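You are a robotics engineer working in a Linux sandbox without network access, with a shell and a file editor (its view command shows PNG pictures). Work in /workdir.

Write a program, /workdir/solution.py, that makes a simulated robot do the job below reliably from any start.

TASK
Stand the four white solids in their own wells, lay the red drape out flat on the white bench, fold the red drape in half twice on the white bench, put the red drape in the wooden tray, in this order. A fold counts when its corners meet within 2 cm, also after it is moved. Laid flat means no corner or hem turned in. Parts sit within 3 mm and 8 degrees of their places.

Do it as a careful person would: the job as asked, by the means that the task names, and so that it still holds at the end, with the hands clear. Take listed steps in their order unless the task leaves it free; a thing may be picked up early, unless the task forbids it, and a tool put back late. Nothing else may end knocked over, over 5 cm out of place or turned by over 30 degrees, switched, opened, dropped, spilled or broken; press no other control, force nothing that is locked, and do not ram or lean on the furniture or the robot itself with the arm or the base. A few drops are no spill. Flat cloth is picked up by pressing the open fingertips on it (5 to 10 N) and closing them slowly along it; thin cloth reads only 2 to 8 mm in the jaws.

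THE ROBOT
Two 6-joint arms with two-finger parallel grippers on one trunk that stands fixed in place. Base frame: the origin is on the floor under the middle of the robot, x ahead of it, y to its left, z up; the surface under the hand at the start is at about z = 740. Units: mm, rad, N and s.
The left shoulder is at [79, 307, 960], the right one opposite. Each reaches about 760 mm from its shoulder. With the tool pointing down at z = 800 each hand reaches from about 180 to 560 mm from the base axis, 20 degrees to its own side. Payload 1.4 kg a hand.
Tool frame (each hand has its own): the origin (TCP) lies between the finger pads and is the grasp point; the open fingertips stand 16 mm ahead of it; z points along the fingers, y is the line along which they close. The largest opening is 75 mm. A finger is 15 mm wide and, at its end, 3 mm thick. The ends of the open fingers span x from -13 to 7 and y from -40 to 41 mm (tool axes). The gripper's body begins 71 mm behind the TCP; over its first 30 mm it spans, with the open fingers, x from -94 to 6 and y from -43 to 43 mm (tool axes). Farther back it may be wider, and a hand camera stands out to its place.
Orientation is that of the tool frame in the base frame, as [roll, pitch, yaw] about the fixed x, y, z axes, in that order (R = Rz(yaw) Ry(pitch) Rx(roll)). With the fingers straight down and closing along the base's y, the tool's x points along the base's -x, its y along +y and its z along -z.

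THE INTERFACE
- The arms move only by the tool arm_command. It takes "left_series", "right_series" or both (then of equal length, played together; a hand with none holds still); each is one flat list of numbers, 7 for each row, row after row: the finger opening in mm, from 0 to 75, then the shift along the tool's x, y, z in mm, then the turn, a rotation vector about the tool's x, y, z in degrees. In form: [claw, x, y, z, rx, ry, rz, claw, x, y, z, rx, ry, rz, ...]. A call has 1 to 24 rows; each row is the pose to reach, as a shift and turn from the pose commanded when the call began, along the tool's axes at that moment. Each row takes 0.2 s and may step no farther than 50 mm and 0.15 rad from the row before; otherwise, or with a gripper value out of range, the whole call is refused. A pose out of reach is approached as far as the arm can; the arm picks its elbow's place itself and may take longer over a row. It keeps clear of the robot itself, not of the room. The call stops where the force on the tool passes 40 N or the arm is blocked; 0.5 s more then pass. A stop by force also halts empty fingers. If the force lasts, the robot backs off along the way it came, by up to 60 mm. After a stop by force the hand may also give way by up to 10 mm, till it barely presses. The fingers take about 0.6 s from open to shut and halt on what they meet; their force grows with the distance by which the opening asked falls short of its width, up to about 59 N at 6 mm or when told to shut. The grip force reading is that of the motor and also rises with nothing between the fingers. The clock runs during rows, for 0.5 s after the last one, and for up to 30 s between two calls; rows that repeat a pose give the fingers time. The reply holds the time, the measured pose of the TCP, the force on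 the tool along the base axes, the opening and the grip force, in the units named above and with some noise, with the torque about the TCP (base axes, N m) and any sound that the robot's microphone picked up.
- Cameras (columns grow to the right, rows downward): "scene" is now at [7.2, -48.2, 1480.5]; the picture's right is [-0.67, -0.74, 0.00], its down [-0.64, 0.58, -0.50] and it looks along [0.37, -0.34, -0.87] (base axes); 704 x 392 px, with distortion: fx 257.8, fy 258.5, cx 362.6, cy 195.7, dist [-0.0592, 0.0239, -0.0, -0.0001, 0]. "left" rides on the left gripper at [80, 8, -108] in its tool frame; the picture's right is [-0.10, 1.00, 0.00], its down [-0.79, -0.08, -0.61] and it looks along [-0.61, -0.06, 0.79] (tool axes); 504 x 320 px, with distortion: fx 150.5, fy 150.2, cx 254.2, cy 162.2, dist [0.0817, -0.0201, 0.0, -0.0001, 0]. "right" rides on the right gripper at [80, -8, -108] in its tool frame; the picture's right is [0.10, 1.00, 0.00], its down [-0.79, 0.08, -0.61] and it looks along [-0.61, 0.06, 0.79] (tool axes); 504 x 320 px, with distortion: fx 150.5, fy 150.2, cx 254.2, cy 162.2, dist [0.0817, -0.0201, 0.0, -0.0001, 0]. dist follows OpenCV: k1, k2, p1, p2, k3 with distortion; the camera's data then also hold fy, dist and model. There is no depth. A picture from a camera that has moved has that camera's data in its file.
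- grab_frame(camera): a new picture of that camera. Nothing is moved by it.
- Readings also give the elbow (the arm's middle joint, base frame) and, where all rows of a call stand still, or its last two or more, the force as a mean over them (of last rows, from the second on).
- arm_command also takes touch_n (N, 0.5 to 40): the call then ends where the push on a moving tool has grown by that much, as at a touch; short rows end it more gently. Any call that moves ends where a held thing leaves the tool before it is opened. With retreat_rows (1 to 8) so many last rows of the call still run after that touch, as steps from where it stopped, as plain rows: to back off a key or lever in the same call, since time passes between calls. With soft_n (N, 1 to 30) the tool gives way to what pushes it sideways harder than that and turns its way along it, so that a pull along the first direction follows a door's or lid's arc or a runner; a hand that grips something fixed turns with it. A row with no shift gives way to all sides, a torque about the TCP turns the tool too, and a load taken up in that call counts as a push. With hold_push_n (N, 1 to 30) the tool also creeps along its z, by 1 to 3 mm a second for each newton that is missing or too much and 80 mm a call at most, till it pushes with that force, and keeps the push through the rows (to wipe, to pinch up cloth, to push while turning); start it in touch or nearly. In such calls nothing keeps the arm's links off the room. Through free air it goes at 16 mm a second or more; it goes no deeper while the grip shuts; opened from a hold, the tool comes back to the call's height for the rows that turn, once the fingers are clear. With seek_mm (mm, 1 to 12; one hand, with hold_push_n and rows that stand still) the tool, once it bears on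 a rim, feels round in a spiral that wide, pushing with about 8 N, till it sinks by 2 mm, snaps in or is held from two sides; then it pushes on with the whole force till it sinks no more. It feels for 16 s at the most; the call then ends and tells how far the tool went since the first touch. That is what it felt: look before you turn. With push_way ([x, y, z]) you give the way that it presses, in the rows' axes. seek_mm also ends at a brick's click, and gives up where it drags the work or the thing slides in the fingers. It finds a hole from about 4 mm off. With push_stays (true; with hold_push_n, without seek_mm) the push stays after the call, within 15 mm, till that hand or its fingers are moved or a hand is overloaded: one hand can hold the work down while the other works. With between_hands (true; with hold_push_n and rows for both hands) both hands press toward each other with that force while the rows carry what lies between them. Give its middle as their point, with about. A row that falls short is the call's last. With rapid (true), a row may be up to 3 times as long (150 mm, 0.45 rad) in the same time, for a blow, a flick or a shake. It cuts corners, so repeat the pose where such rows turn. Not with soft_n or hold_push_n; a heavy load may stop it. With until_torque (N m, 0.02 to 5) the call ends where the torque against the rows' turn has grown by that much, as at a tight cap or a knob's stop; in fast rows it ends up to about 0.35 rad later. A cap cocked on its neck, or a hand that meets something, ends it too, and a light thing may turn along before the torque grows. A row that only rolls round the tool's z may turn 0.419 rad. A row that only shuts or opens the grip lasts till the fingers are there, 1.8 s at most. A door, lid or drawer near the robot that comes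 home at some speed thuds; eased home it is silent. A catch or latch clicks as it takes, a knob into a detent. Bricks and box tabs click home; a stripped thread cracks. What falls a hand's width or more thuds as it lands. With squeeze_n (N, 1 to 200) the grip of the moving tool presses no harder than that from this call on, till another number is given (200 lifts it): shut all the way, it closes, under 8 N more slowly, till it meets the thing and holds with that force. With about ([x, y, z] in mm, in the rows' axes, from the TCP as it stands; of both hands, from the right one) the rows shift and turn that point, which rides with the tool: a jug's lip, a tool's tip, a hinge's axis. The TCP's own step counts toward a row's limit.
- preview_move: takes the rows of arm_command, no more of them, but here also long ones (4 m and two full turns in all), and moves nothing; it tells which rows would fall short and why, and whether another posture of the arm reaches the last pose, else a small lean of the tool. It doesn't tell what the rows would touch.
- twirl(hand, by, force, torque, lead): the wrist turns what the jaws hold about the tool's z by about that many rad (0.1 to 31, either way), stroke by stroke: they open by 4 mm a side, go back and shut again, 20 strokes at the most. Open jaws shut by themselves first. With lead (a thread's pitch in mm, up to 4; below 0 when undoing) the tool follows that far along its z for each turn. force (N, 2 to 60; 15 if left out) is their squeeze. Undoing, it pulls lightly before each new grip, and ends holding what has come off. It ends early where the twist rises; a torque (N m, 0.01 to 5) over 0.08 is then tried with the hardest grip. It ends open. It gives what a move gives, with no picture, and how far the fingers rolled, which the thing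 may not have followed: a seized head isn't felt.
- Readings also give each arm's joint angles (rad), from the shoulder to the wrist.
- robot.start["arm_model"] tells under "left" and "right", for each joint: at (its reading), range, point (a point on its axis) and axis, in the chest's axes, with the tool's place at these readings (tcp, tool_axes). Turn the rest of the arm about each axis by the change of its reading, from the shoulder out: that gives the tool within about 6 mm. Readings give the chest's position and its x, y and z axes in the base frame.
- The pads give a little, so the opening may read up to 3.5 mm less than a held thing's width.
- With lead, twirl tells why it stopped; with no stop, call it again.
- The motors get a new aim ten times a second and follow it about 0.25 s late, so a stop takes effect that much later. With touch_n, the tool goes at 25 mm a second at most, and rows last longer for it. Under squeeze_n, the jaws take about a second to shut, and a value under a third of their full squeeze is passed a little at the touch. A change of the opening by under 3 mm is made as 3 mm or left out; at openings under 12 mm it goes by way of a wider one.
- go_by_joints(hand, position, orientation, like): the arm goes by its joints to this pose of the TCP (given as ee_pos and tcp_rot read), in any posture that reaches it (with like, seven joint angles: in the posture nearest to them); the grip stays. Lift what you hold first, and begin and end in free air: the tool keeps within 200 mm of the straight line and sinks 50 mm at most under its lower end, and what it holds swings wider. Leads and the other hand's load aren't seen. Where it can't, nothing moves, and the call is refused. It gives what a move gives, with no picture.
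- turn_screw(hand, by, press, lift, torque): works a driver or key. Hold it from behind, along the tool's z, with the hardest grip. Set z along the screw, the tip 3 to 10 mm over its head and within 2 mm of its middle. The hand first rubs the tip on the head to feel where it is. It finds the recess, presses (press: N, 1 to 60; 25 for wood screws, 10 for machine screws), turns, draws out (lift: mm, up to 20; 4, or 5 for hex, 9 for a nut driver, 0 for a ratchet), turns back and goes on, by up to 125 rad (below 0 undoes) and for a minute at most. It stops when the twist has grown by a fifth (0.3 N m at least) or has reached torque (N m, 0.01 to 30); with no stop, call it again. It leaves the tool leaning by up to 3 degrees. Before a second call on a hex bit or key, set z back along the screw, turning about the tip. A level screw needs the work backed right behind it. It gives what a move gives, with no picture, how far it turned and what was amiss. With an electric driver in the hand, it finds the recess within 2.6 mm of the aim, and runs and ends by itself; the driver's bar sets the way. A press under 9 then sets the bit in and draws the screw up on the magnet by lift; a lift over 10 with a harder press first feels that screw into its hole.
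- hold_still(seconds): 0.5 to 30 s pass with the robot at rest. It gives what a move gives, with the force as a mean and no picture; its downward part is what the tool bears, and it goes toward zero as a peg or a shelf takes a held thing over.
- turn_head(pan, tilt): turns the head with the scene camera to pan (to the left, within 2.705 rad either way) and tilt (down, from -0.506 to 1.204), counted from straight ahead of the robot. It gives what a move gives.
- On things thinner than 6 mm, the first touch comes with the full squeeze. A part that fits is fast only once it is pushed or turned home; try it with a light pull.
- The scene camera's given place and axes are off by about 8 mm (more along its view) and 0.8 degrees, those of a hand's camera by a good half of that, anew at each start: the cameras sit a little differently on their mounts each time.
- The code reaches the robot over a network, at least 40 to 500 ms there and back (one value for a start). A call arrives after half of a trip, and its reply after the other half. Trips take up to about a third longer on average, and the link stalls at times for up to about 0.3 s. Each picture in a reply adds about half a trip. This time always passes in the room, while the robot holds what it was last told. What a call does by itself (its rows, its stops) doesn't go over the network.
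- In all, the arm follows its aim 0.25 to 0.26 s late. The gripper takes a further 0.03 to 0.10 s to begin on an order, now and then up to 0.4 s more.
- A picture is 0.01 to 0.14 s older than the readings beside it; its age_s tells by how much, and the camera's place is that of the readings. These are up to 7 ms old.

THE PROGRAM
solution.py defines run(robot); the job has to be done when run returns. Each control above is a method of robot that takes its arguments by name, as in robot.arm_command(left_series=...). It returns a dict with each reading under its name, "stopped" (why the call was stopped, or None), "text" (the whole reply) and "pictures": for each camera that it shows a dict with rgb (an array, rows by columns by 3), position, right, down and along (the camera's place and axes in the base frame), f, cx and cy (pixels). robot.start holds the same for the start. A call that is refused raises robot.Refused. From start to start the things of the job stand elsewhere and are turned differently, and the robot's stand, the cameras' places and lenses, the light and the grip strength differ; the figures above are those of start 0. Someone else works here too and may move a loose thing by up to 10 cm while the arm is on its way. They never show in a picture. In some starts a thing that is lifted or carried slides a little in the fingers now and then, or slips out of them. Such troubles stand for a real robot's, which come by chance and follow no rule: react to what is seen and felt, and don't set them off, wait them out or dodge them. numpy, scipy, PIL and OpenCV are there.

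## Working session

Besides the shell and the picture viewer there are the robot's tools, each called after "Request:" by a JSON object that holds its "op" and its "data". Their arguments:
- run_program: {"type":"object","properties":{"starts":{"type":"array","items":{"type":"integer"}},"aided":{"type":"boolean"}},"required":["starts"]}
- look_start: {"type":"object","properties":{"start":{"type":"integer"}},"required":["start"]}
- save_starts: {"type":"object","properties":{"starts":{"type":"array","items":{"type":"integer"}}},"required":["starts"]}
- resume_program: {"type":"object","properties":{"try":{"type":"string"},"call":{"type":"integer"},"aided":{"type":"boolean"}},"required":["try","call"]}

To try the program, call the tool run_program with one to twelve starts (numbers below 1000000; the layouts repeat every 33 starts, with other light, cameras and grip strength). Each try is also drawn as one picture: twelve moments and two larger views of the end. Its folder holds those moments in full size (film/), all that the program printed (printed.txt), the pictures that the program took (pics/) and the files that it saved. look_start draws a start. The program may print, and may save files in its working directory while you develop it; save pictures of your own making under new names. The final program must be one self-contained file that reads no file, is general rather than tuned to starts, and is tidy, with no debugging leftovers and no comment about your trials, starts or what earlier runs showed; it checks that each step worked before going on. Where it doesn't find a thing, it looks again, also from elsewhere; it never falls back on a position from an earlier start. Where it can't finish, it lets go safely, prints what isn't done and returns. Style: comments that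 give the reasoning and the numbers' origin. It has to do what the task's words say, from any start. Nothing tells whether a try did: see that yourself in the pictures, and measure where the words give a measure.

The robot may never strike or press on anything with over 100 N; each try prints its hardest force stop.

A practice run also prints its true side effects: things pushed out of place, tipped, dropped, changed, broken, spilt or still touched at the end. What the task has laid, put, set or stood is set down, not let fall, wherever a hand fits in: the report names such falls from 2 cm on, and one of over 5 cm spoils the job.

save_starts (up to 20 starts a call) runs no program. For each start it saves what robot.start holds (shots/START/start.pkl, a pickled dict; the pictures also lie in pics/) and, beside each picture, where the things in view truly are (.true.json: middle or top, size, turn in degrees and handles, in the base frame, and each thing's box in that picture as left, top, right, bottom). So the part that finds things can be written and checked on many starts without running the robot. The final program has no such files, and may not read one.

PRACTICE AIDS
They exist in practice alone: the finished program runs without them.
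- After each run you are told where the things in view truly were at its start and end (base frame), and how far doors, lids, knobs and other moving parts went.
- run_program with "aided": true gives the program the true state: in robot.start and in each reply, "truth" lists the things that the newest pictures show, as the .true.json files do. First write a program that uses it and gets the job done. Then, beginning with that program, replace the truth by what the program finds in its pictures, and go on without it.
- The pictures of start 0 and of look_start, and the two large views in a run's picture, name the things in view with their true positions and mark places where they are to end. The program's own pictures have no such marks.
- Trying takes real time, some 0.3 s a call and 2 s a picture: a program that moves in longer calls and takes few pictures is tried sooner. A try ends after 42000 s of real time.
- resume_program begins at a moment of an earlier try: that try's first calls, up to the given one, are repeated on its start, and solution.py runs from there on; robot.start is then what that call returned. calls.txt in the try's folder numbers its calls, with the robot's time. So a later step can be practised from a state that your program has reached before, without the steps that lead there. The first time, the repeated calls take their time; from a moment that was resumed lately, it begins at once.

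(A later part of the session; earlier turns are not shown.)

```bash
cd /workdir && cat src/85_fold.py src/88_stow.py src/65_room.py
```

```text
# --------------------------------------------------------- folding the drape

STRIP = Prism("drape", 4, HALF, 0.1, length=DRAPE)
TURNED_STRIP = Prism("drape", 4, DRAPE, 0.1, length=HALF)
PACKET = Prism("drape", 4, HALF, 0.1)  # its x axis points away from the last fold
DABS = 125.0  # from the middle of the once folded drape to the fingertips that slide it
MARGIN = 23.0  # from the free hems to the fingers; farther in, the lower layer lies too firmly to buckle
# The openings down to which the fingers gather, and their push. The lower of two layers needs
# over 7 N to buckle, and once it has, so much would draw a second fold in.
GATHER = (36.0, 13.0), (20.0, 5.0)
# How far out and up the fingers pass on their way down. It begins shallow, so that
# a corner that hangs ahead is brushed back, not run over.
DESCENT = np.array([(135, 186), (55, 152), (-42, 42), (-62, 20)])


def crowding(cell, sheet, tray):
    """A cost for the room that a sheet lacks."""
    corners = sheet.place(sheet.corners)
    lacks = [ROOM - room_round(sheet, [cell.holder]), ROOM / 2 - room_round(sheet, [cell.board]),
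             ROOM - room_round(sheet, [tray]), ROOM - cell.edge_gap(corners).min(), 205 - corners[:, 0].min()]
    return np.square(np.maximum(lacks, 0) / 8).sum()


def side_middles(sheet):
    return sheet.p + np.outer((1, -1), sheet.depths[0] * sheet.R[:, 1])


def check_fold(quad, width, most=14.0):
    """Layers that don't cover each other show as an outline that is too large, or not square."""
    sides("fold1" if width > HALF else "fold2")  # dev
    excess = abs(quad.lengths - [HALF - 2, width - 1, HALF - 2, width - 1])
    print("   check %.0f" % max(excess.max(), quad.blunt.max(), quad.waves.max()))  # dev
    if max(excess.max(), quad.blunt.max(), quad.waves.max()) > most:
        raise Failed("the corners of the fold do not meet")


class Folding:
    """The third step: two folds.

    Each time, both hands lift the middle line. The halves fall together by their weight, and
    are drawn onto the bench as one. The corners are never pinched, so they stay flat.
    """

    def __init__(self, hands, site):
        self.cell, self.hands, self.site = hands.cell, hands, site

    def quad(self, yaw):
        return Quad(Outline(self.cell.glance()), yaw)

    def halve(self, yaw, goal, drag):
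        """Lift the middle line, which lies across yaw, and lay the halves down with their free edge along goal's x.

        The lowest layer lands with a belly, of which a longer drag over the bench takes out a third of its length.
        """
        cell, hands, height = self.cell, self.hands, HALF + 6
        span = norm(fingertips(cell.left.goal) - fingertips(cell.right.goal))
        hands.raise_both(120, rest=0)
        hands.carry(hands.abreast(goal, span, (150, height)), rz(goal.yaw - yaw), step=20)
        span = hands.stretch(span + 30)
        while drag > 0 and not hands.can_hold(hands.abreast(goal, span, (150 + drag, height))):
            drag -= 10
        hands.carry(hands.abreast(goal, span, (150 + drag, height)), step=10, rest=4)
        print("   drag", drag); trace(cell, "hang", goal, False)  # dev
        hands.carry(hands.abreast(goal, span, *DESCENT + (drag, 0), (-105, 20)), tilted(-goal.R[:, 0], 45), step=16)
        hands.release(-goal.R[:, 0], 24, np.outer((-20, -45), goal.R[:, 0]) + 12 * UP)
        quad = self.quad(goal.yaw)
        show(quad.outline.view, [], "folded"); trace(cell, "folded", goal, False); keep(cell, site=(self.site.p, self.site.R), yaw=goal.yaw)  # dev
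        return quad

    def first(self):
        cell, quad = self.cell, self.quad(self.site.yaw)
        strips = [STRIP.at([x, self.site.p[1] + y, BENCH_Z], self.site.R)
                  for x, y in itertools.product(range(410, 451, 10), range(-100, 101, 10))]
        goal = min(strips, key=lambda strip: (
            crowding(cell, strip, cell.tray) + (strip.p[1] / 200) ** 2 + (strip.p[0] - 420) ** 2 / 900))
        check_fold(self.halve(self.gather(quad, Pleat.margin), goal, 0), DRAPE)

    def turned_places(self, quad):
        """Where both hands get at the middle of the once folded drape side by side, the best first."""
        def cost(sheet):
            halfway = sheet.at((sheet.p + quad.p) / 2, rz((sheet.yaw + heading(quad.out[0])) / 2))
            return (sum(crowding(self.cell, place, self.cell.tray) for place in (sheet, halfway))
                    + np.square([norm(sheet.p - quad.p) / 80, (sheet.yaw - 0.5) / 0.25, max(0, sheet.p[1] - 40) / 70]).sum())

        places = [TURNED_STRIP.at([x, quad.p[1] + y, BENCH_Z], rz(np.radians(yaw))) for x, y, yaw in itertools.product(
            range(380, 461, 20), range(-120, 121, 20), range(0, 46, 5))]
        for sheet in sorted(places, key=cost)[:200]:
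            # It comes to lie a little off its aim.
            if all(self.hands.pair(*zip(middle_pleats(*side_middles(sheet.at(sheet.p + shift, rz(sheet.yaw + 0.1))))))
                   for shift in ([12, -12, 0], [12, 12, 0])):
                yield sheet

    def turn(self, quad, goal):
        """Press on both ends of the once folded drape and slide it round to goal."""
        cell, hands, yaw = self.cell, self.hands, heading(quad.middles[0] - quad.middles[2])
        grips = hands.pair(*([Dab(quad.p + side * DABS * level(yaw), level(way)) for way in np.arange(4) * np.pi / 4]
                             for side in (1, -1)))
        if not grips:
            raise Failed("the hands cannot both reach the folded drape")
        hands.approach(grips, quad.outline)
        hands.press(grips, 3)
        # The hands part a little, lest they push up a ridge.
        hands.carry({arm: [at_height(quad.p + t * (goal.p - quad.p), BENCH_Z + 2)
                           + side * (DABS + 4 * t) * level(yaw + t * (goal.yaw - yaw)) for t in np.linspace(0, 1, 9)[1:]]
                     for arm, side in zip(cell.arms, (1, -1))}, rz(goal.yaw - yaw), step=12, push=-2 * UP)
        hands.raise_both(LIFT)

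    def second(self):
        quad = self.quad(self.site.yaw)
        goal = next(self.turned_places(quad), None)
        if not goal:
            raise Failed("there is no room for the second fold")
        print("   turned", goal.p[:2], round(np.degrees(goal.yaw)))  # dev
        self.turn(quad, goal)
        keep(self.cell, site=(self.site.p, self.site.R), yaw=goal.yaw)  # dev
        return self.finish(goal.yaw)

    def off_middle(self, quad, pleats):
        """How far along their way the true middle of each side lies from the pleats on it.

        The head's camera and a hand disagree by some 3 mm, so each hand also looks at the ends of its side.
        """
        hands, way = self.hands, pleats[0].way
        inward, offs, shifts = np.outer((1, -1), unit(pleats[1].p - pleats[0].p)), np.zeros(2), ([], [])
        for sign in 1, -1:
            hands.hover(hands.pair(*([MiddlePleat(pleat.inner + sign * far * way, way, far / 200) for far in (100, 50, 0)]
                                     for pleat in pleats)))
            for i, arm in enumerate(self.cell.arms):
                view, end = self.cell.look(arm), pleats[i].p + sign * quad.lengths[2 * i] / 2 * way - 8 * inward[i]
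                show(view, [], "end" + view.camera.name[0], [[end]], 1)  # dev
                afar = quad.outline.edge(end, sign * way, inward[i]) or 0.0
                offs[i] += sign * afar / 2
                # A slanting view takes an edge that stands up for one that lies farther off.
                if unit(view.p - end)[2] > 0.6 and view.red.mean() > 0.05:
                    near = Outline(view).edge(end, sign * way, inward[i])
                    shifts[i].extend([] if near is None else [sign * (near - afar)])
        print("   ends", offs, *map(np.array, shifts))  # dev
        return offs + [np.mean(shift or 0) for shift in shifts]

    def gather(self, quad, margin):
        """Pleat the middle line of a quad; gives the yaw across it."""
        cell, hands = self.cell, self.hands
        pleats = middle_pleats(*quad.middles[::2], (Pleat.margin, margin))
        grips, way = hands.pair(*zip(pleats)), pleats[0].way
        if not grips:
            raise Failed("the middle of the drape is out of reach")
        trace(cell, "before", STRIP.at(at_height(quad.p, BENCH_Z), rz(heading(way))), False)  # dev
        # The cloth kinks every 17 mm, and the ridge only forms at the middle kink if the fingers stand within 6 mm of it.
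        grips = [Grip(grip.arm, MiddlePleat(grip.pinch.inner + off * way, way), grip.yaw, grip.lean)
                 for grip, off in zip(grips, self.off_middle(quad, pleats))]
        hands.approach(grips, quad.outline)
        hands.press(grips, GATHER[0][1], within=1.6)
        trace(cell, "pressed", look=False)  # dev
        for opening, force in GATHER:
            cell.stay(cell.arms, 3, push=-force * UP, claw=opening, rest=1)
        cell.play({arm: arm.line(arm.goal[0] + 1.5 * UP, rows=2) for arm in cell.arms})
        cell.stay(cell.arms, 2, claw=0.0)
        trace(cell, "shut", look=False)  # dev
        hands.held = {grip.arm: grip for grip in grips}
        cell.play({arm: arm.line(arm.goal[0] + 14 * UP, step=7) for arm in cell.arms})
        return heading(way)

    def finish(self, yaw):
        cell, quad = self.cell, self.quad(yaw)
        packets = [PACKET.at([x, y, BENCH_Z], rz(np.radians(turn)))
                   for x, y, turn in itertools.product(range(380, 421, 10), range(-240, 101, 20), range(0, 26, 5))]
        # Off to the right, the hands hold the drape more upright if it faces the robot.
        goal = min(packets, key=lambda packet: (
            sum(crowding(cell, packet.at(packet.place(x * level(0))), cell.tray) for x in (-30, 85))
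            + np.square([packet.p[1] / 100, (packet.p[0] - 380) / 25, (packet.yaw + packet.p[1] / 800) / 0.15]).sum()))
        print("   packet", goal.p[:2], round(np.degrees(goal.yaw)))  # dev
        check_fold(self.halve(self.gather(quad, MARGIN), goal, 40), HALF)
        return goal.yaw
# --------------------------------------------------------- stowing the drape

BERTH = TRAY.across / 2 + 60 + HALF / 2  # from the tray's middle to the packet's; the slanted fingers need the 60 mm
TRAY_FLOOR = 5.0
OVER_RIM = 48.0  # the tray's rim is 28 mm high
DRAWN_TO = -66.0  # where the fingertips end on the tray's axis, when the packet is in its middle
SCOOPED = 30.0  # how far the lower fingers slide, from 17 mm before the packet's outline


def lip_grips(hands, ends, kind=Scoop, tray=None):
    """Grips on the two pleats by which the last fold was made, given the fold's ends; they still stand up as lips."""
    return hands.pair(*zip(middle_pleats(*ends, (Pleat.margin, MARGIN), kind)), tray=tray)


class Stowing:
    """The last step: both hands draw the packet by its last fold over the tray's rim.

    Hung up, it would fall apart, and drawn by one hand, its top layer creeps. The hands only work
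    side by side toward the robot, so the packet is slid away and the tray is shifted in front of it.
    """

    def __init__(self, hands, yaw):
        self.cell, self.hands, self.yaw = hands.cell, hands, yaw

    def quad(self, yaw):
        quad = Quad(Outline(self.cell.glance()), yaw)
        self.yaw = heading(quad.middles[3] - quad.middles[1])
        return quad

    def faced(self, tray, yaw):
        """The tray's frame on the bench, with the axis that is nearest to yaw as its x."""
        return tray.at(at_height(tray.p, BENCH_Z), rz(yaw + wrap(tray.yaw - yaw, np.pi / 2)))

    def is_workable(self, frame, tray):
        """Whether both hands get at the packet before a tray that stands so, and at the tray's near side."""
        stations = (BERTH - HALF / 2 + 12, 20, Scoop), (BERTH - HALF / 2 - 4, -20, Scoop), (DRAWN_TO + 10, 0, MiddlePleat)
        return all(lip_grips(self.hands, frame.place(np.array([[x, y + HALF / 2, 0], [x, y - HALF / 2, 0]])), kind, tray)
                   for x, y, kind in stations)

    def plan(self, start):
        """Where the tray and the holder are to stand, and where the packet is to lie."""
        cell, plans = self.cell, []
        for x, y, yaw in itertools.product(range(315, 391, 15), range(-400, 101, 25), np.radians(range(-20, 31, 5))):
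            turn = wrap(yaw - cell.tray.yaw, np.pi / 2)
            tray = cell.tray.at([x, y, cell.tray.p[2]], rz(turn) @ cell.tray.R)
            packet = PACKET.at(at_height(tray.p + BERTH * level(yaw), BENCH_Z), rz(yaw))
            reach = norm((near_hem(packet) - [arm.shoulder for arm in cell.arms])[:, :2]).max()
            cost = ((norm(tray.p - cell.tray.p) + norm(packet.p - start.p)) / 150 + abs(turn) / 0.5
                    + crowding(cell, packet, tray) + 3 * pinched(x - 310, 25) + 3 * pinched(LAY_REACH - reach, 70))
            plans += [(cost, tray, packet)] * bool(cost < np.inf)
        for _, tray, packet in sorted(plans, key=first):
            way = [packet.at(packet.p + t * (start.p - packet.p), rz(packet.yaw + t * (start.yaw - packet.yaw)))
                   for t in (0.0, 0.25, 0.5, 0.75)]
            cell.heap = cell.heap.at(at_height(packet.p, cell.heap.p[2]), packet.R)  # by the time the tray moves
            if (all(room_round(thing, way) > 10 for thing in (cell.tray, cell.board))
                    and cell.edge_gap(packet.place(packet.corners)).min() > 10 and can_slide(cell, cell.tray, tray)
                    and self.is_workable(self.faced(tray, packet.yaw), tray) and cell.shift_plan(cell.tray, tray)[0] > 0):
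                holder = nearest_place(cell, cell.holder, 120,
                                       lambda goal: room_round(goal, way) > ROOM / (1 + 2 * (goal is cell.holder)))
                if holder:
                    print("   berth", tray.p[:2], packet.p[:2], round(np.degrees(packet.yaw)), (holder.p - cell.holder.p)[:2])  # dev
                    return tray, holder, packet
        raise Failed("there is no room to draw the drape into the tray")

    def line_up(self, quad):
        cell, (tray, holder, packet) = self.cell, self.plan(PACKET.at(quad.p, rz(self.yaw)))
        cell.shift(cell.holder, holder)
        if norm(packet.p - quad.p) > 15 or abs(packet.yaw - self.yaw) > 0.1:
            self.hands.slide(quad.outline, quad.p, packet.p, packet.yaw - self.yaw)
            quad = self.quad(packet.yaw)
        if norm(packet.p - quad.p) < 30 and abs(packet.yaw - self.yaw) < 0.2:
            cell.shift(cell.tray, tray.at(tray.p + (quad.p - packet.p) * [1, 1, 0]))

    def pull(self, quad, frame):
        cell, hands = self.cell, self.hands
        grips = lip_grips(hands, quad.corners[1:3])
        if not grips:
            raise Failed("the folded drape is out of reach")
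        hands.approach(grips, quad.outline)
        trace(cell, "over", frame, False)  # dev
        hands.scoop(grips, SCOOPED)
        trace(cell, "clasped", frame, cell.right)  # dev
        span, axis = norm(grips[0].pinch.p - grips[1].pinch.p), frame.R[:, 0]
        hands.carry({grip.arm: [grip.pinch.p + 5 * axis + 20 * UP, grip.pinch.p - 8 * axis + 38 * UP] for grip in grips}, step=10, rest=0)
        trace(cell, "lifted", frame, False)  # dev
        hands.carry(hands.abreast(frame, span, (140, OVER_RIM), (DRAWN_TO + 40, OVER_RIM - 6), (DRAWN_TO, TRAY_FLOOR + 20)),
                    rz(frame.yaw - self.yaw), step=14)
        trace(cell, "drawn", frame, False)  # dev
        self.yaw = frame.yaw
        hands.release(-axis, 26, [-14 * axis + 18 * UP])

    def run(self):
        cell = self.cell
        for _ in range(8):
            quad = self.quad(self.yaw)
            frame = self.faced(cell.tray, self.yaw)
            beyond = abs((quad.outline.points - frame.p) @ frame.R)[:, :2].max()
            ahead, aside, _ = (quad.p - frame.p) @ frame.R
            show(quad.outline.view, [cell.tray], "stow"); trace(cell, "stow", frame, False); print("   beyond %.0f ahead %.0f aside %.0f turn %.2f" % (beyond, ahead - BERTH, aside, self.yaw - frame.yaw)); keep(cell, site=(SHEET.p, SHEET.R), yaw=self.yaw)  # dev
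            if beyond < 138:
                return check_fold(quad, HALF, 18.0)
            if -15 < ahead - BERTH < 25 and abs(aside) < 25 and abs(self.yaw - frame.yaw) < 0.2:
                self.pull(quad, frame)
            else:
                self.line_up(quad)
        raise Failed("the drape would not lie within the tray")
# ---------------------------------------------------------------- making room

DRAPE = 395.0  # the side of the square drape
HALF = DRAPE / 2
SHEET = Prism("drape", 4, DRAPE, 0.1)
LAY_REACH = 740.0    # from a shoulder to a corner over which the hand can still hold the drape up
NEAREST_X = 214.0    # nearer than this, the robot's beam keeps an upright hand from the hem
ROOM = 30.0          # wanted round the flat drape, which lands within 20 mm of its aim
FINGER_ROOM = 45.0   # wanted beside an edge that is to be pinched


def pinched(margin, ample):
    """A cost that is zero for an ample margin, 1 for none and infinite for less."""
    return np.inf if margin < 0 else max(0.0, 1 - margin / ample) ** 2


def site_cost(cell, site):
    """How bad a place is for the flat drape; its x axis is the way in which the drape is drawn out."""
    corners = site.place(site.corners[:4])
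    reaches = norm((corners - np.repeat([cell.left.shoulder, cell.right.shoulder], 2, 0))[:, :2])
    cost = 2 * pinched(LAY_REACH - reaches.max(), 110) + pinched(corners[:, 0].min() - NEAREST_X, 25)
    if cost == np.inf:
        return cost
    beside_holder = room_round(site, [cell.holder]) - ROOM / 2
    # The tray is easy to shift; the filled holder is left alone if at all possible.
    return (cost + pinched(cell.edge_gap(corners).min() - 8, ROOM) + pinched(cell.wall_gap(corners, 0) - 40, ROOM)
            + pinched(room_round(site, [cell.board]) - 8, ROOM) + 1.5 * site.yaw ** 2
            + min(pinched(beside_holder, 40), 1.5 + abs(beside_holder) / 25)
            + max(0.0, FINGER_ROOM - room_round(site, [cell.tray])) / 300)


def can_slide(cell, thing, goal):
    """Whether the holder or the tray gets straight to a pose without meeting anything, and stands firm there."""
    others, corners, turn = cell.neighbours(thing), goal.place(goal.corners), wrap(goal.yaw - thing.yaw)
    least = min(8.0, room_round(thing, others) - 1)
    return cell.edge_gap(corners).min() > -thing.across / 9 and cell.wall_gap(corners, 0) > 20 and all(
        room_round(thing.at(thing.p + t * (goal.p - thing.p), rz(t * turn) @ thing.R), others) > least
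        for t in (1, 0.75, 0.5, 0.25))


def free_places(cell, thing, within):
    """The poses on the bench to which the holder or the tray can slide, the nearest first."""
    steps = np.arange(-15, 16) * within / 15
    turns = (0.0, wrap(cell.bench.yaw - thing.yaw, np.pi / 2))[:1 + (thing is cell.tray)]
    for x, y, turn in sorted(itertools.product(steps, steps, turns), key=lambda m: np.hypot(*m[:2]) + 150 * abs(m[2])):
        goal = thing.at(thing.p + [x, y, 0], rz(turn) @ thing.R)
        if can_slide(cell, thing, goal):
            yield goal


def nearest_place(cell, thing, within, suits):
    """The nearest free place that suits and to which a hand can bring the thing, or None."""
    if suits(thing):
        return thing
    tried = []
    for goal in free_places(cell, thing, within):
        if all(norm(goal.p - p) > within / 8 for p in tried) and suits(goal):
            if cell.shift_plan(thing, goal)[0] > 0:
                return goal
            tried.append(goal.p)
            if len(tried) == 6:
                break
    return None


def plan_site(cell):
    """Where to lay the drape out, and where the holder and the tray must stand for that."""
    sites = [SHEET.at([x, y, BENCH_Z], rz(np.radians(yaw)))
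             for x, y, yaw in itertools.product(range(390, 521, 10), range(-450, 451, 10), range(-30, 31, 5))]
    tried = []
    for cost, site in sorted(((site_cost(cell, site), site) for site in sites), key=first):
        if cost == np.inf:
            break
        if all(norm(site.p - p) > 15 for p in tried):
            tried.append(site.p)
            goals = {thing: nearest_place(cell, thing, within, lambda goal: room_round(goal, [site]) > least(goal))
                     for thing, within, least in ((cell.holder, 180, lambda goal: ROOM / (1 + (goal is cell.holder))),
                                                  (cell.tray, 260, lambda goal: FINGER_ROOM))}
            if all(goals.values()):
                print("site", site.p[:2], round(np.degrees(site.yaw)), "%.2f" % cost, len(tried), [(goal.p - thing.p)[:2] for thing, goal in goals.items()])  # dev
                return site, goals
    raise Failed("there is no room to lay the drape out")


def clear_site(cell, site):
    """The site if it is still free, else a new one, with the holder and the tray shifted off it."""
    if site and room_round(site, [cell.holder, cell.tray]) > 5:
        return site
    site, goals = plan_site(cell)
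    for thing, goal in goals.items():
        cell.shift(thing, goal)
    return site
```

```bash
cd /workdir && for s in 0 12 13 21 15 20 4 25; do echo "=== $s"; grep -E "^T (before|pressed|shut|hang|folded)|RESULT (flat|fold|end)|check|ends|misses|drag|Laying|Looking|Giving" runs/153_start$s/log.txt | grep -v "T hang x.*z 3[0-9][0-9]" | cut -c1-210 | head -34; done
```

```text
=== 0
T hangs x -40,-45,-75,42 y 184,177,-126,-182 z 175,378,318,214 top 435 tip -43,170,417 w2.2 tip -38,-170,407 w1.9 
T hang x 236,229,225,233 y 150,191,-183,-133 z 298,14,2,306 top 367 tip 224,144,340 w1.9 tip 228,-142,340 w1.9 
RESULT flat [380. 385. 392. 391. 540. 555.] z [4. 1. 5. 1.] top 7.0 open 0.98 call 127 real 1094
T before x -188,192,200,-191 y 193,203,-182,-198 z 4,1,5,1 top 7 
   ends [0.8 2.1] [-5.1] [0.6 4.1]
   misses [0.5 1.7]
   misses [0.7 0.1]
T pressed x -188,192,200,-191 y 193,203,-182,-198 z 4,1,5,1 top 7 tip -7,177,5 w49.2 tip 4,-177,-2 w49.2 
T shut x -178,176,181,-175 y 192,206,-187,-200 z 2,1,3,1 top 20 tip -8,175,10 w1.9 tip 3,-176,1 w1.9 
   drag 0
T hang x 148,172,162,157 y 188,196,-192,-196 z 17,18,28,24 top 220 tip 150,178,200 w1.9 tip 149,-177,204 w1.9 
T folded x 76,82,73,72 y 183,190,-198,-206 z 1,3,5,1 top 12 
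RESULT fold1 [9. 9.] z [1. 3. 5. 1.] top 12.0 open 0.5 call 164 real 1407
   check 8
T before x 195,202,-186,-194 y -90,-95,-96,-97 z 1,3,6,1 top 10 tip -26,871,226 w0.0 tip -539,50,225 w0.0 
   ends [1.1 0.6] [] [-1.7  1.4]
   misses [-1.  0.]
T pressed x 194,202,-185,-194 y -90,-96,-98,-97 z 1,3,5,1 top 10 tip 2,81,6 w48.5 tip 0,-75,-1 w50.0 
T shut x 176,181,-157,-176 y -90,-96,-103,-97 z 2,4,8,1 top 33 tip 0,79,10 w2.6 tip -1,-71,9 w2.6 
   drag 40
T hang x 202,210,178,184 y -82,-94,-94,-82 z 22,25,34,17 top 222 tip 186,73,203 w2.6 tip 188,-72,204 w2.6 WORST 32
T folded x 70,69,42,39 y -95,-105,-102,-68 z 9,9,1,1 top 31 WORST 48
RESULT fold2 49 z [9. 9. 1. 1.] top 31.0 open 0.26 call 215 real 1926
   check 16
Laying the drape out again: the corners of the fold do not meet.
T hangs x -66,-30,-66,-54 y 74,-80,-94,-31 z 286,416,65,50 top 427 tip -45,82,415 w2.2 tip -45,-75,411 w1.9 
T hangs x -57,-17,-55,-39 y 58,-62,-97,89 z 54,72,404,340 top 444 tip -45,86,415 w2.6 tip -41,-79,411 w1.9 
T hangs x -62,-47,-74,1 y 156,-159,-171,185 z 383,397,61,88 top 423 tip -43,157,409 w1.9 tip -42,-154,411 w1.9 
T hangs x -67,-9,-54,-67 y 190,-174,-180,192 z 53,73,401,387 top 429 tip -45,168,417 w1.9 tip -40,-165,406 w1.9 
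T hang x 253,250,221,302 y 148,-99,-147,174 z 273,303,21,48 top 353 tip 244,128,339 w1.9 tip 248,-125,336 w1.9 
T hangs x -71,-14,-30,-39 y 182,-192,-182,185 z 55,83,400,389 top 426 tip -43,170,418 w1.9 tip -38,-173,407 w1.9 
    self.carry({left: [ends[0] + out], right: [ends[1] - out]})
=== 12
T hangs x -81,-45,-32,-34 y 146,204,-124,-217 z 81,399,341,143 top 438 tip -48,188,413 w1.9 tip -33,-186,405 w1.9 
RESULT flat [386. 388. 394. 390. 544. 558.] z [1. 1. 1. 1.] top 7.0 open 0.98 call 133 real 937
T before x -192,194,198,-195 y 192,201,-187,-198 z 1,1,1,1 top 7 tip -267,881,226 w0.0 tip -515,-50,226 w0.0 
   ends [-0.3  0.1] [4.5] [-5.   3.2]
   misses [-0.5  0.4]
T pressed x -192,194,198,-193 y 192,200,-187,-199 z 1,1,1,1 top 7 tip 4,185,-1 w50.2 tip -2,-177,-3 w47.9 
T shut x -174,182,180,-180 y 196,198,-193,-196 z 1,1,1,1 top 19 tip 4,184,4 w1.9 tip -1,-177,0 w1.9 
   drag 0
T hang x 153,159,157,138 y 189,190,-197,-199 z 24,22,28,20 top 219 tip 152,183,205 w1.9 tip 149,-185,201 w1.9 
T folded x 70,76,70,71 y 191,193,-195,-199 z 1,3,2,1 top 15 
RESULT fold1 [5. 7.] z [1. 3. 2. 1.] top 15.0 open 0.51 call 171 real 1225
   check 6
T before x 196,198,-192,-197 y -94,-100,-93,-94 z 1,3,2,1 top 14 tip -12,855,226 w0.0 tip -545,51,223 w0.0 
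   ends [0.1 0.7] [] [-4.2  4.5]
   misses [-0.7  0.2]
T pressed x 196,198,-192,-197 y -94,-100,-93,-94 z 1,3,2,1 top 13 tip 1,85,-1 w49.8 tip 0,-73,-1 w48.3 
T shut x 186,182,-179,-187 y -86,-94,-88,-89 z 3,3,2,1 top 24 tip 0,83,4 w2.7 tip -1,-71,2 w2.3 
   drag 40
T hang x 193,196,186,141 y -33,-104,-89,53 z 1,28,25,1 top 221 tip 187,80,201 w2.7 tip 192,-78,205 w2.3 
T folded x 119,67,62,52 y -7,-95,-96,75 z 1,1,1,5 top 41 
RESULT fold2 172 z [1. 1. 1. 5.] top 41.0 open 0.31 call 223 real 1723
   check 53
Laying the drape out again: the corners of the fold do not meet.
T hangs x -10,-29,-37,-41 y 97,-90,-143,62 z 189,273,276,135 top 428 tip -42,92,407 w1.5 tip -40,-85,409 w5.3 
T hangs x -61,-53,-59,-39 y 190,-186,-166,175 z 73,61,398,397 top 430 tip -37,165,419 w1.5 tip -41,-159,404 w1.9 
RESULT flat [392. 392. 377. 355. 544. 526.] z [3. 1. 1. 1.] top 21.0 open 0.97 call 278 real 2281
T before x -187,-196,196,168 y 204,-187,-182,193 z 3,1,1,1 top 21 
   ends [-0.3 -1.2] [2.9] [5.5]
   misses [2.  3.1]
   misses [0.8 0.2]
T pressed x -187,-196,196,173 y 204,-187,-182,197 z 3,1,1,1 top 18 tip 1,175,-1 w50.2 tip 2,-171,0 w50.2 
T shut x -174,-175,182,174 y 202,-192,-189,202 z 3,1,1,1 top 18 tip 1,173,3 w1.9 tip 4,-174,6 w1.9 
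   drag 0
T hang x 136,136,157,156 y 196,-190,-188,194 z 20,13,16,21 top 212 tip 151,179,199 w1.9 tip 145,-182,199 w1.9 
=== 13
T hangs x -30,-27,-80,-66 y 176,192,-115,-203 z 184,399,336,209 top 450 tip -36,176,411 w2.4 tip -45,-181,413 w1.7 
T hang x 329,340,337,308 y 137,171,-195,-131 z 297,10,15,314 top 355 tip 307,140,336 w1.7 tip 304,-146,341 w2.0 
RESULT flat [382. 396. 390. 389. 550. 551.] z [6. 1. 2. 3.] top 11.0 open 0.98 call 133 real 921
T before x -187,195,194,-195 y 195,195,-201,-194 z 6,1,2,3 top 11 tip -509,305,224 w0.0 tip -442,-660,226 w0.0 
   ends [-0.3 -1.1] [1.8 1.7] [1.5 1.9]
   misses [-0.1  0.5]
T pressed x -187,195,193,-195 y 195,195,-202,-194 z 6,1,2,2 top 11 tip 1,183,-1 w50.3 tip -2,-180,-5 w48.3 
T shut x -178,177,175,-181 y 193,193,-203,-197 z 1,1,2,3 top 19 tip -1,182,2 w2.4 tip -3,-183,1 w1.7 
   drag 0
T hang x 157,163,182,149 y 190,194,-195,-197 z 29,29,29,27 top 223 tip 150,184,210 w2.0 tip 154,-183,203 w1.7 
T folded x 60,64,76,73 y 197,199,-193,-192 z 1,2,3,1 top 13 
RESULT fold1 [4. 5.] z [1. 2. 3. 1.] top 13.0 open 0.5 call 172 real 1224
   check 7
T before x 195,197,-197,-194 y -100,-104,-98,-94 z 1,2,3,1 top 11 tip -312,498,224 w0.0 tip -619,-413,228 w0.0 
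   ends [-0.1 -0.3] [ 0.5 -0.1] [0.4 3.7]
   misses [ 1.2 -1.6]
   misses [1.2 1.6]
T pressed x 194,197,-195,-194 y -100,-104,-99,-96 z 1,2,3,1 top 9 tip -2,84,0 w50.3 tip -2,-77,-3 w50.0 
T shut x 178,180,-181,-180 y -95,-98,-100,-97 z 1,2,4,1 top 21 tip -5,85,4 w2.0 tip -1,-76,7 w3.4 
   drag 40
T hang x 194,202,152,174 y -102,-107,-104,-101 z 20,23,27,24 top 219 tip 187,82,202 w2.0 tip 187,-80,205 w3.4 WORST 50
T folded x 76,75,51,72 y -103,-108,-115,-105 z 2,3,1,1 top 23 WORST 27
RESULT fold2 28 z [2. 3. 1. 1.] top 23.0 open 0.26 call 225 real 1845
   check 8
Looking again: the fingers got no cloth.
RESULT fold2 13 z [ 9. 10.  6.  7.] top 21.0 open 0.27 call 299 real 2394
   check 7
RESULT end 13 z [ 9. 10.  6.  7.] top 21.0 open 0.27 call 299 real 2394
=== 21
T hangs x -63,-46,-45,-55 y 226,186,-146,-127 z 314,394,349,167 top 442 tip -45,184,410 w2.8 tip -40,-182,414 w2.0 
T hangs x -38,-32,-17,-56 y 197,170,-200,-193 z 397,71,87,376 top 428 tip -39,180,412 w1.7 tip -43,-182,410 w1.7 
T hang x 321,281,310,299 y 157,143,-142,-175 z 30,287,331,56 top 368 tip 287,148,340 w2.0 tip 288,-147,349 w2.0 
T hang x 298,288,307,287 y 184,137,-139,-179 z 39,292,309,51 top 357 tip 288,143,338 w2.0 tip 287,-142,340 w1.4 
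T hangs x -25,-28,-15,-35 y 193,172,-192,-200 z 411,83,77,397 top 431 tip -41,179,416 w2.0 tip -44,-182,417 w2.0 
T hang x 297,302,304,268 y 173,103,-122,-192 z 30,333,324,56 top 362 tip 288,143,345 w2.0 tip 287,-142,345 w2.0 
T hangs x -31,-29,-37,-33 y 189,156,-212,-183 z 408,72,110,400 top 440 tip -40,173,418 w1.7 tip -41,-172,421 w2.2 
T hangs x -25,-30,-39,-48 y 183,180,-189,-200 z 191,297,292,198 top 430 tip -45,180,412 w1.7 tip -44,-182,411 w1.7 
T hang x 303,322,316,277 y 131,183,-188,-133 z 297,17,15,301 top 346 tip 288,142,341 w1.7 tip 286,-141,333 w2.0 
RESULT flat [376. 390. 387. 390. 550. 541.] z [ 5. 18.  9.  2.] top 18.0 open 0.97 call 314 real 3113
T before x -196,180,192,-195 y 193,192,-197,-197 z 5,18,9,2 top 18 tip -468,345,226 w0.0 tip -483,-619,223 w0.0 
   ends [-1.4  1.3] [-1.4  2.5] [2.1]
   misses [ 2.6 -0.4]
   misses [ 1.7 -0.5]
   misses [ 0.4 -0.6]
T pressed x -196,180,192,-195 y 193,192,-197,-197 z 5,18,9,2 top 18 tip -2,179,-1 w50.4 tip 3,-182,-1 w49.8 
T shut x -181,167,177,-178 y 193,191,-198,-199 z 1,18,9,2 top 19 tip -2,177,3 w1.7 tip 3,-182,1 w2.2 
   drag 0
T hang x 153,177,183,152 y 197,192,-188,-190 z 29,42,29,26 top 224 tip 149,181,211 w1.7 tip 151,-181,203 w2.2 
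T folded x 64,55,75,73 y 198,195,-191,-192 z 3,19,9,1 top 19 
RESULT fold1 [ 8. 19.] z [ 3. 19.  9.  1.] top 19.0 open 0.5 call 355 real 3440
   check 6
T before x 194,192,-193,-195 y -98,-90,-99,-98 z 2,19,9,1 top 19 tip -306,507,226 w0.0 tip -639,-401,224 w0.0 
   ends [0.4 1.7] [-1.1  0.1] [1.7 2.8]
   misses [2.7 1.1]
   misses [1.9 0.8]
   misses [0.7 0.7]
T pressed x 194,192,-193,-195 y -98,-90,-99,-98 z 2,19,10,1 top 19 tip -2,85,0 w50.1 tip 1,-76,0 w48.4 
T shut x 178,176,-175,-177 y -94,-85,-97,-97 z 3,19,9,1 top 23 tip 0,84,3 w2.2 tip 1,-74,3 w3.1 
   drag 40
T hang x 186,226,156,183 y -87,-67,-84,-84 z 16,28,24,17 top 224 tip 188,77,206 w2.2 tip 186,-77,203 w3.1 WORST 72
T folded x 68,64,52,66 y -108,-95,-115,-109 z 3,23,1,2 top 23 WORST 32
RESULT fold2 32 z [ 3. 23.  1.  2.] top 23.0 open 0.26 call 412 real 4026
   check 8
=== 15
T hangs x -52,-42,-52,-47 y 215,196,-153,-166 z 204,395,357,159 top 446 tip -41,185,411 w2.2 tip -44,-190,415 w2.0 
T hang x 307,302,300,274 y 142,180,-170,-122 z 294,11,5,319 top 366 tip 288,139,332 w1.8 tip 287,-146,337 w1.8 
T hang x 306,304,323,278 y 139,185,-168,-115 z 296,10,8,325 top 370 tip 288,138,334 w1.8 tip 286,-145,341 w1.8 
RESULT flat [389. 392. 391. 392. 550. 555.] z [1. 1. 1. 1.] top 7.0 open 0.98 call 175 real 1471
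T before x -194,194,198,-192 y 190,197,-195,-202 z 1,1,1,1 top 7 tip -536,349,225 w0.0 tip -468,-617,224 w0.0 
   ends [0.  1.3] [-1.2  0.8] [2.8 3. ]
   misses [2.3 2.6]
   misses [2.4 1.6]
   misses [-1.1  1.5]
T pressed x -194,194,198,-192 y 190,197,-195,-202 z 1,1,1,1 top 7 tip 0,180,-2 w50.2 tip 2,-178,-3 w49.6 
T shut x -177,179,181,-178 y 193,196,-198,-201 z 1,1,1,1 top 21 tip 1,179,1 w2.2 tip 1,-180,2 w1.8 
   drag 0
T hang x 156,165,170,152 y 191,196,-193,-191 z 26,26,19,19 top 221 tip 150,182,205 w2.2 tip 149,-183,197 w1.8 
T folded x 66,69,72,67 y 193,196,-192,-198 z 1,1,2,1 top 12 
RESULT fold1 [4. 8.] z [1. 1. 2. 1.] top 12.0 open 0.5 call 216 real 1820
   check 5
T before x 194,198,-193,-199 y -96,-100,-102,-96 z 1,1,2,1 top 8 tip -267,533,225 w0.0 tip -659,-351,225 w0.0 
   ends [0.3 0.4] [-1.3 -2.2] [3.5]
   misses [3.  0.6]
   misses [2.6 0.5]
   misses [-2.7  0.5]
   misses [0.  0.4]
T pressed x 194,197,-193,-199 y -97,-99,-102,-96 z 1,1,2,1 top 7 tip -2,85,0 w50.2 tip 1,-75,-1 w48.2 
T shut x 173,173,-173,-180 y -99,-102,-102,-97 z 1,1,1,1 top 27 tip -1,83,5 w2.0 tip 2,-73,7 w2.4 
   drag 40
T hang x 197,205,165,171 y -98,-101,-98,-89 z 31,28,27,23 top 224 tip 186,76,203 w2.0 tip 194,-77,206 w2.4 WORST 40
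T folded x 63,65,57,67 y -110,-112,-113,-109 z 2,2,1,1 top 18 WORST 10
RESULT fold2 11 z [2. 2. 1. 1.] top 18.0 open 0.26 call 272 real 2420
   check 5
RESULT fold2 6 z [7. 8. 6. 6.] top 21.0 open 0.26 call 324 real 2807
   check 6
RESULT end 6 z [7. 8. 6. 6.] top 21.0 open 0.26 call 324 real 2807
=== 20
T hangs x -64,-59,-56,-47 y 236,188,-104,-122 z 254,386,338,148 top 448 tip -44,189,414 w2.3 tip -38,-196,408 w7.8 
RESULT flat [379. 395. 396. 385. 548. 552.] z [1. 1. 1. 2.] top 9.0 open 0.98 call 161 real 999
T before x -190,189,195,-201 y 194,199,-196,-191 z 1,1,1,2 top 9 tip -407,752,225 w0.0 tip -462,-213,223 w0.0 
   ends [0.9 0.5] [-1.3  0.7] [-3.6  4.2]
   misses [3.3 1.2]
   misses [2.5 0.5]
   misses [-0.5  0.6]
T pressed x -191,189,194,-199 y 194,199,-196,-191 z 1,1,1,2 top 8 tip 0,183,-3 w48.3 tip -1,-180,-3 w49.7 
T shut x -180,177,177,-184 y 197,198,-198,-193 z 1,1,1,2 top 20 tip 2,182,4 w1.6 tip -2,-177,0 w1.8 
   drag 0
T hang x 141,159,168,147 y 182,188,-204,-202 z 21,27,34,32 top 229 tip 148,184,203 w1.6 tip 152,-184,212 w1.8 
T folded x 68,71,68,65 y 187,192,-199,-198 z 4,6,2,1 top 13 
RESULT fold1 [3. 6.] z [4. 6. 2. 1.] top 13.0 open 0.5 call 202 real 1297
   check 8
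T before x 189,194,-198,-196 y -94,-97,-94,-92 z 4,6,2,1 top 12 tip 100,868,225 w0.0 tip -541,149,224 w0.0 
   ends [-0.2 -0.4] [] [2.9]
   misses [-1.2  0.8]
T pressed x 189,194,-198,-196 y -94,-97,-94,-92 z 4,6,2,1 top 8 tip 0,85,-2 w50.1 tip 1,-78,-3 w50.1 
T shut x 172,177,-181,-181 y -96,-97,-91,-88 z 4,6,2,1 top 21 tip 0,85,4 w2.1 tip -1,-74,2 w3.0 
   drag 40
T hang x 204,207,172,177 y -100,-105,-101,-102 z 30,32,27,28 top 225 tip 189,80,205 w2.1 tip 190,-80,207 w3.0 WORST 35
T folded x 64,64,55,63 y -101,-105,-105,-102 z 8,10,1,1 top 14 WORST 12
RESULT fold2 13 z [ 8. 10.  1.  1.] top 14.0 open 0.26 call 253 real 1759
   check 4
Looking again: the fingers got no cloth.
RESULT fold2 16 z [13. 15.  6.  7.] top 19.0 open 0.27 call 323 real 2341
   check 14
RESULT end 16 z [13. 15.  6.  7.] top 19.0 open 0.27 call 323 real 2341
Laying the drape out again: forced.
T hangs x -38,-93,-48,-51 y -44,-87,68,74 z 173,252,379,391 top 443 tip -42,85,415 w2.8 tip -42,-74,409 w2.3 
T hangs x -52,-53,-9,-55 y -135,-23,120,165 z 400,91,398,405 top 456 tip -40,154,413 w2.5 tip -39,-142,410 w2.3 
T hangs x -4,-51,-80,-13 y -103,-94,90,121 z 75,398,262,31 top 425 tip -46,95,406 w2.3 tip -38,-86,408 w1.8 
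T hangs x -44,-33,-83,-61 y -121,-149,153,65 z 396,103,91,387 top 439 tip -45,125,416 w2.3 tip -40,-118,409 w1.6 
=== 4
T hangs x -117,-33,-88,-2 y 133,134,-75,-199 z 77,372,354,169 top 436 tip -41,135,407 w2.2 tip -41,-126,407 w1.7 
RESULT flat [380. 392. 383. 391. 545. 549.] z [1. 8. 2. 7.] top 8.0 open 0.98 call 189 real 1546
T before x -190,190,194,-189 y 190,196,-196,-201 z 1,8,2,7 top 8 tip -246,891,225 w0.0 tip -521,-38,225 w0.0 
   ends [1.1 0.7] [1.5] [-1.2  1.2]
   misses [ 1.9 -1.3]
   misses [ 0.8 -1.4]
T pressed x -190,190,194,-189 y 190,196,-196,-201 z 1,8,2,7 top 8 tip 0,181,-2 w50.0 tip 1,-178,-2 w49.7 
T shut x -179,178,180,-175 y 190,195,-197,-201 z 1,8,3,8 top 19 tip 2,179,8 w0.0 tip 0,-175,2 w1.8 
Laying the drape out again: the drape has slipped from the fingers.
T hangs x -35,-19,-39,-79 y 265,19,-248,40 z 396,203,420,385 top 431 tip -38,249,415 w1.9 tip -37,-238,406 w2.2 
T hangs x -57,-44,-24,-34 y 171,-163,-149,-135 z 426,408,56,399 top 426 tip -43,149,413 w2.2 tip -39,-142,404 w2.3 
T hangs x -67,-43,-29,-54 y -71,186,131,-177 z 412,412,108,173 top 434 tip -40,183,411 w2.2 tip -39,-167,412 w1.9 
T hang x 250,224,226,217 y -190,166,127,-121 z 9,24,303,301 top 361 tip 229,136,340 w1.7 tip 227,-131,337 w2.0 
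T hang x 251,250,240,229 y -159,192,94,-131 z 19,55,330,315 top 357 tip 227,137,346 w1.7 tip 228,-132,343 w1.8 
=== 25
T hangs x -32,-33,-84,-28 y 190,192,-138,-190 z 180,393,332,181 top 430 tip -38,181,404 w2.2 tip -42,-181,417 w1.9 
RESULT flat [382. 387. 392. 389. 548. 548.] z [4. 1. 2. 1.] top 9.0 open 0.97 call 125 real 928
T before x -193,189,196,-196 y 191,191,-195,-198 z 4,1,2,1 top 9 tip -531,157,224 w0.0 tip -398,-798,226 w0.0 
   ends [-1.4 -0.7] [1.4] [1.8]
   misses [ 0.3 -0.3]
T pressed x -193,189,196,-195 y 191,191,-195,-199 z 3,1,2,1 top 8 tip -1,177,-2 w48.8 tip 1,-181,3 w49.6 
T shut x -183,172,184,-178 y 189,197,-198,-202 z 2,1,1,1 top 19 tip -4,174,3 w1.9 tip 0,-182,10 w1.9 
   drag 0
T hang x 149,155,168,154 y 197,198,-190,-188 z 19,22,14,13 top 214 tip 146,183,200 w1.9 tip 147,-184,202 w1.9 
T folded x 61,63,75,76 y 198,199,-192,-191 z 1,2,2,1 top 10 
RESULT fold1 [2. 3.] z [1. 2. 2. 1.] top 10.0 open 0.5 call 162 real 1173
   check 7
Laying the drape out again: the middle of the drape is out of reach.
T hangs x 65,-19,-21,2 y -12,181,-172,-160 z 159,407,395,388 top 438 tip -39,167,414 w1.9 tip -46,-172,410 w1.9 
T hangs x -16,-16,-19,-62 y 141,214,-175,-216 z 190,297,278,273 top 428 tip -40,190,404 w1.9 tip -43,-190,415 w4.4 
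T hang x 280,212,268,264 y 145,55,-139,-131 z 294,37,325,292 top 348 tip 269,139,335 w1.9 tip 262,-141,338 w2.2 
T hangs x -43,-36,-22,-35 y 198,181,-188,-181 z 403,71,86,393 top 437 tip -38,187,406 w1.9 tip -44,-182,418 w1.9 
T hangs x -21,-52,-35,-1 y 188,191,-190,-189 z 153,310,313,154 top 424 tip -42,185,404 w1.9 tip -42,-188,408 w1.9 
T hang x 276,301,275,254 y 157,199,-170,-118 z 297,51,36,289 top 353 tip 270,148,339 w1.9 tip 263,-151,344 w1.9 
T hangs x -36,-12,-30,-15 y 186,181,-178,-169 z 47,386,389,66 top 417 tip -38,167,405 w8.9 tip -45,-169,411 w2.2 
T hangs x -25,-42,-15,-26 y 189,184,-174,-172 z 287,201,173,317 top 424 tip -38,187,405 w1.9 tip -44,-187,408 w1.9 
T hang x 324,274,297,336 y 212,127,-115,-128 z 21,316,295,15 top 356 tip 289,133,342 w1.9 tip 287,-136,341 w1.9 
T hangs x -12,-57,-56,10 y 193,173,-187,-164 z 157,333,317,172 top 426 tip -39,182,409 w1.9 tip -44,-188,407 w1.9 
```

```bash
cd /workdir && cat tools/l.sh tools/r.sh tools/seq.py tools/states.py; sed -n 1,60p runs/153_start17/log.txt | cut -c1-200
```

```text
#!/bin/bash
# l.sh N [pattern]: compact log lines of a run
cd /workdir; for d in runs/${1}_*; do echo "== $d"; grep -E "${2:-^T |RESULT|quad|flaw|stroked|misses|stretch|Error|anew|again|^  !|^real}" $d/log.txt | sed 's/\. / /g; s/\.\]/]/g; s/  */ /g; s/array//g; s/\[ /[/g; s/ \]/]/g; s/RESULT/R/' | cut -c1-175; done; date
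#!/bin/bash
# r.sh N... : outcome lines of runs
cd /workdir; for n in "$@"; do for d in runs/${n}_*; do echo "== $d lays $(grep -c '   stretch' $d/log.txt) strokes $(grep -c '   ironed' $d/log.txt) looks $(grep -c '^DRAPE spread' $d/log.txt)"; grep -E "^RESULT|^real|Error|again|anew|Giving|Letting|^  !|^DONE|does not|Putting" $d/log.txt | sed 's/RESULT //; s/\. / /g; s/\.\]/]/g; s/  */ /g; s/; the commanded.*//' | cut -c1-140; done; done; date
"""seq.py px run starts...: one row of top views per start, labelled with the action that followed"""
import sys,re
exec(open('/workdir/tools/lib.py').read())
px,half=int(sys.argv[1]),270; rows=[]
for s in sys.argv[3:]:
    d='/workdir/runs/%s_start%s'%(sys.argv[2],s); ims=[]; parts=open(d+'/log.txt').read().split('DRAPE spread')[1:]
    for k,f in enumerate(sorted(glob.glob(d+'/dbg_*spread.pkl'),key=lambda f:int(f.split('_')[-2]))):
        v,_,_,T=load_dbg(f); o=np.array(T['red drape']['own_corners'],float) if 'red drape' in T else []
        P=Outline(v).points; c=(P.max(0)+P.min(0))/2
        g=np.linspace(half,-half,px); G=np.dstack([*np.meshgrid(g,g,indexing='ij'),np.zeros((px,px))])+c
        im=np.uint8(np.clip(sample(v.colour,v.project(G))[...,::-1],0,1.15)**.8*225).copy()
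        at=lambda p: tuple(int(x) for x in ((c[:2]-p[:2])[[1,0]]/half+1)*px/2)
        for i,p in enumerate(o): cv2.circle(im,at(p),2,[(0,255,0),(255,0,0),(0,255,255),(255,255,0)][i],-1)
        t=parts[k].split('RESULT flat')[0] if k<len(parts) else ''
        for m in re.finditer(r'agreement \S+ (\w+) \[\s*(\S+)\s+(\S+?)\s*\] \[\s*(\S+)',t):
            p=np.array([float(m[2]),float(m[3])]); w=level(np.radians(float(m[4])+90))[:2]; cv2.circle(im,at(p),4,(0,0,0),1); cv2.line(im,at(p-20*w),at(p+20*w),(0,0,0),1)
        act="iron" if 'ironed' in t else 'HEM' if 'T set' in t else 'out' if 'stretch' in t else '-'
        cv2.putText(im,'%s/%s %s %s'%(s,f.split('_')[-2],act,' '.join(re.findall(r'widths (\[.*?\])',t)).replace(' ','')),(2,11),0,.38,(0,90,0)); ims.append(im)
    rows.append(ims)
n=min(8,max(map(len,rows))); rows=[r[i:i+n] for r in rows for i in range(0,len(r),n)]
cv2.imwrite('/workdir/v/a.png',np.vstack([np.hstack(r+[np.zeros((px,px,3),np.uint8)]*(n-len(r))) for r in rows]))
exec(open('/workdir/tools/cells.py').read())
import builtins,re
def print(*a): pass
def is_corner(p): return ''
def restore(run,call):
    d=pickle.load(open("/workdir/runs/%s/keep_%03d.pkl"%(run,call),"rb")); r=R0(); r.start=pickle.load(open("/workdir/shots/0/start.pkl","rb")); c=Cell(r)
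    for o,s in zip(c.arms+list(c.cameras.values()),d["arms"]+d["cams"]): o.__dict__.update(s)
    for k,s in d["things"].items(): o=copy.copy(HOLDER); o.__dict__.update(s); setattr(c,k,o)
    shapes={s.name:s for s in SOLIDS+[HOLDER,TRAY]}
    c.solids={k:shapes[k].at(*v) for k,v in d["solids"].items()}; c.homes={k:shapes[k].at(*v) for k,v in d["homes"].items()}; c.seated=d["seated"]
    return c,d["more"]
def spreads(runs):
    for d in sorted(sum([glob.glob('/workdir/runs/%s_start*'%r) for r in runs],[])):
        yield d.split('/')[-1],sorted(glob.glob(d+'/dbg_*spread.pkl'),key=lambda f:int(f.split('_')[-2]))
def state(run,f):
    c,more=restore(run,int(f.split('_')[-2])); v,_,_,T=load_dbg(f); c.heap=find_heap(v); s=Spreading(Hands(c)); s.site=SHEET.at(*more['site']); s.by_hem=more.get('by_hem',0)
    return c,s,v,T
say=builtins.print
   refind holder 0.87 vs truth [-0.2  3.9  2. ] tilt 0/0
   refind tray 0.91 vs truth [ 1.2 -1.4  2.2] tilt 0/0
SEATED call 38 real 111
   refind holder 0.88 vs truth [-0.3  3.7  2. ] tilt 0/0
   refind tray 0.91 vs truth [ 1.1 -1.5  2.2] tilt 0/0
site [440. 150.] 0 0.20 1 [array([0., 0.]), array([  0. , -69.3])]
shift tray [  0.  -69.3] 0 0.97 right [ 35. 137.  -2.] 5.0 5 call 39
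   refind tray 0.83 vs truth [5.3 1.5 1.6] tilt 0/0
   width 4.8
   refind tray 0.83 vs truth [4.  0.3 1. ] tilt 0/0
   refind holder 0.84 vs truth [-0.3  3.8  2. ] tilt 0/0
   refind tray 0.91 vs truth [ 0.5 -2.8  2.2] tilt 0/0
   quad [457.9  91.5] len [200.  125.3 183.9 119.4] blunt [12.3  6.3 -4.1 -1.6] waves [27.5 33.4 78.9 31.4] area 0.203
DRAPE spread [[497, 111, 741], [377, 179, 741], [455, 43, 741], [541, -10, 752]] open 0.22 top 819.0 call 55 real 169
   agreement 0.94 left [443.5 164.9] [-86.   0.] 0.82 CornerPleat
   agreement 0.96 right [469.9 -16.7] [-44.  -5.] 0.69 Pinch
   touch [ 1.2 -1.3  1.5] [-4.2  0.4  3.4]
   pressed left [ 0.  -1.8 -2.1] [ 3.5 -0.4  7.1]
   pressed right [-4.1 -1.   0.4] [0.8 0.4 9.8]
   shut left [-7.9 -2.6 -1.1] [-6.5  1.2  9. ]
   shut right [-7.3 -8.1  2.1] [-9.3 -5.9  9.7]
   widths [3.1, 2.4] call 67
   lack 0.00 [ -5. -28.  -1.  23. -29.   4.]
   lack 0.00 [ -5. -28.  -1.  23. -29.   4.]
   stretch 361 342
   hangs 224.0
T hangs x -107,-64,-50,-40 y 139,181,-120,-163 z 220,385,340,167 top 441 tip -46,170,409 w2.7 tip -43,-171,413 w2.4 
   refind holder 0.87 vs truth [-0.2  3.9  2. ] tilt 0/0
   refind tray 0.91 vs truth [ 0.4 -2.8  2.2] tilt 0/0
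   quad [447.3 157.6] len [241.4 334.6 269.9 383.6] blunt [19.4 11.9  2.  11.8] waves [13.5  1.4  4.2  7.5] area 0.562
DRAPE spread [[360, 272, 747], [516, 327, 745], [449, 26, 741], [291, 2, 741]] open 0.54 top 787.0 call 86 real 535
  pair 0.131 0.76 [([355, 326], 0.04, ''), ([291, 3], 0.95, '3')]
  pair 0.123 0.39 [([291, 3], 0.95, '3'), ([559, -36], 0.17, '')]
  pair 0.123 0.13 [([559, -36], 0.17, ''), ([291, 3], 0.95, '3')]
   agreement 1.00 left [389.4 294.8] [53.  0.] 0.60 Pinch
   agreement 1.00 right [351.2   7.3] [79.  0.] 0.83 CornerPleat
   touch [-2.9 -0.2 -0.1] [-0.9 -2.8  2.9]
   pressed left [-3.   0.2 -1.9] [3.4 2.1 6.7]
   pressed right [-1.7 -2.6  0.8] [-3.  -3.6 10. ]
   shut left [-9.   5.1 -1.5] [-6.3  1.4  8.3]
   shut right [-9.2  0.1  1.5] [-6.5 -4.6  9.6]
   widths [2.4, 1.7] call 98
   lack 0.00 [  0. -29.   1.  30. -31.  -2.]
   lack 0.00 [  0. -29.   1.  29. -31.  -2.]
   lack 0.00 [  1. -29.   1.  27. -31.  -0.]
   stretch 330 307
   hangs 328.0
T hangs x -47,-8,-8,-40 y 130,193,-164,-150 z 428,64,82,397 top 437 tip -42,153,411 w2.4 tip -42,-154,418 w1.7 
   lack 0.00 [  1. -16.   1.  19. -32.   2.]
   lack 0.00 [  1. -20.   2.  20. -36.   3.]
   refind holder 0.85 vs truth [-0.2  3.9  2. ] tilt 0/0
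   refind tray 0.91 vs truth [ 0.4 -2.8  2.2] tilt 0/0
   quad [487.6 160.1] len [348.6 391.4 336.6 330.1] blunt [-1.7  2.5  2.2  2.4] waves [ 4.5  7.3  7.  20.1] area 0.783
DRAPE spread [[662, 274, 741], [320, 355, 741], [338, -31, 741], [628, -12, 745]] open 0.78 top 775.0 call 110 real 852
   agreement 0.98 left [368.9 303.9] [47. 40.] 0.28 DiagonalPleat
   agreement 0.99 right [380.7  32.5] [-43.   0.] 0.40 DiagonalPleat
   touch [-1.8  1.1 -0.3] [-1.9 -1.1  3.3]
   pressed left [-5.2  0.4 -2.2] [ 4.  -0.2  1.8]
   pressed right [-1.8 -2.3  0.8] [ 2.2  2.4 11.8]
   shut left [-8.3  5.8 -2.4] [-4.8  2.7 10.5]
```

```bash
cd /workdir && python3 tools/seq.py 130 153 8 17 22 21 24 && ls v
```

```text
a.jpg
a.png
a0.png
a1.png
a14.png
a30.png
a4.png
a5.png
a6.png
a7.png
b.jpg
b.png
c.png
drapes.png
fr.png
m.png
starts0.jpg
starts1.jpg
starts2.jpg
```

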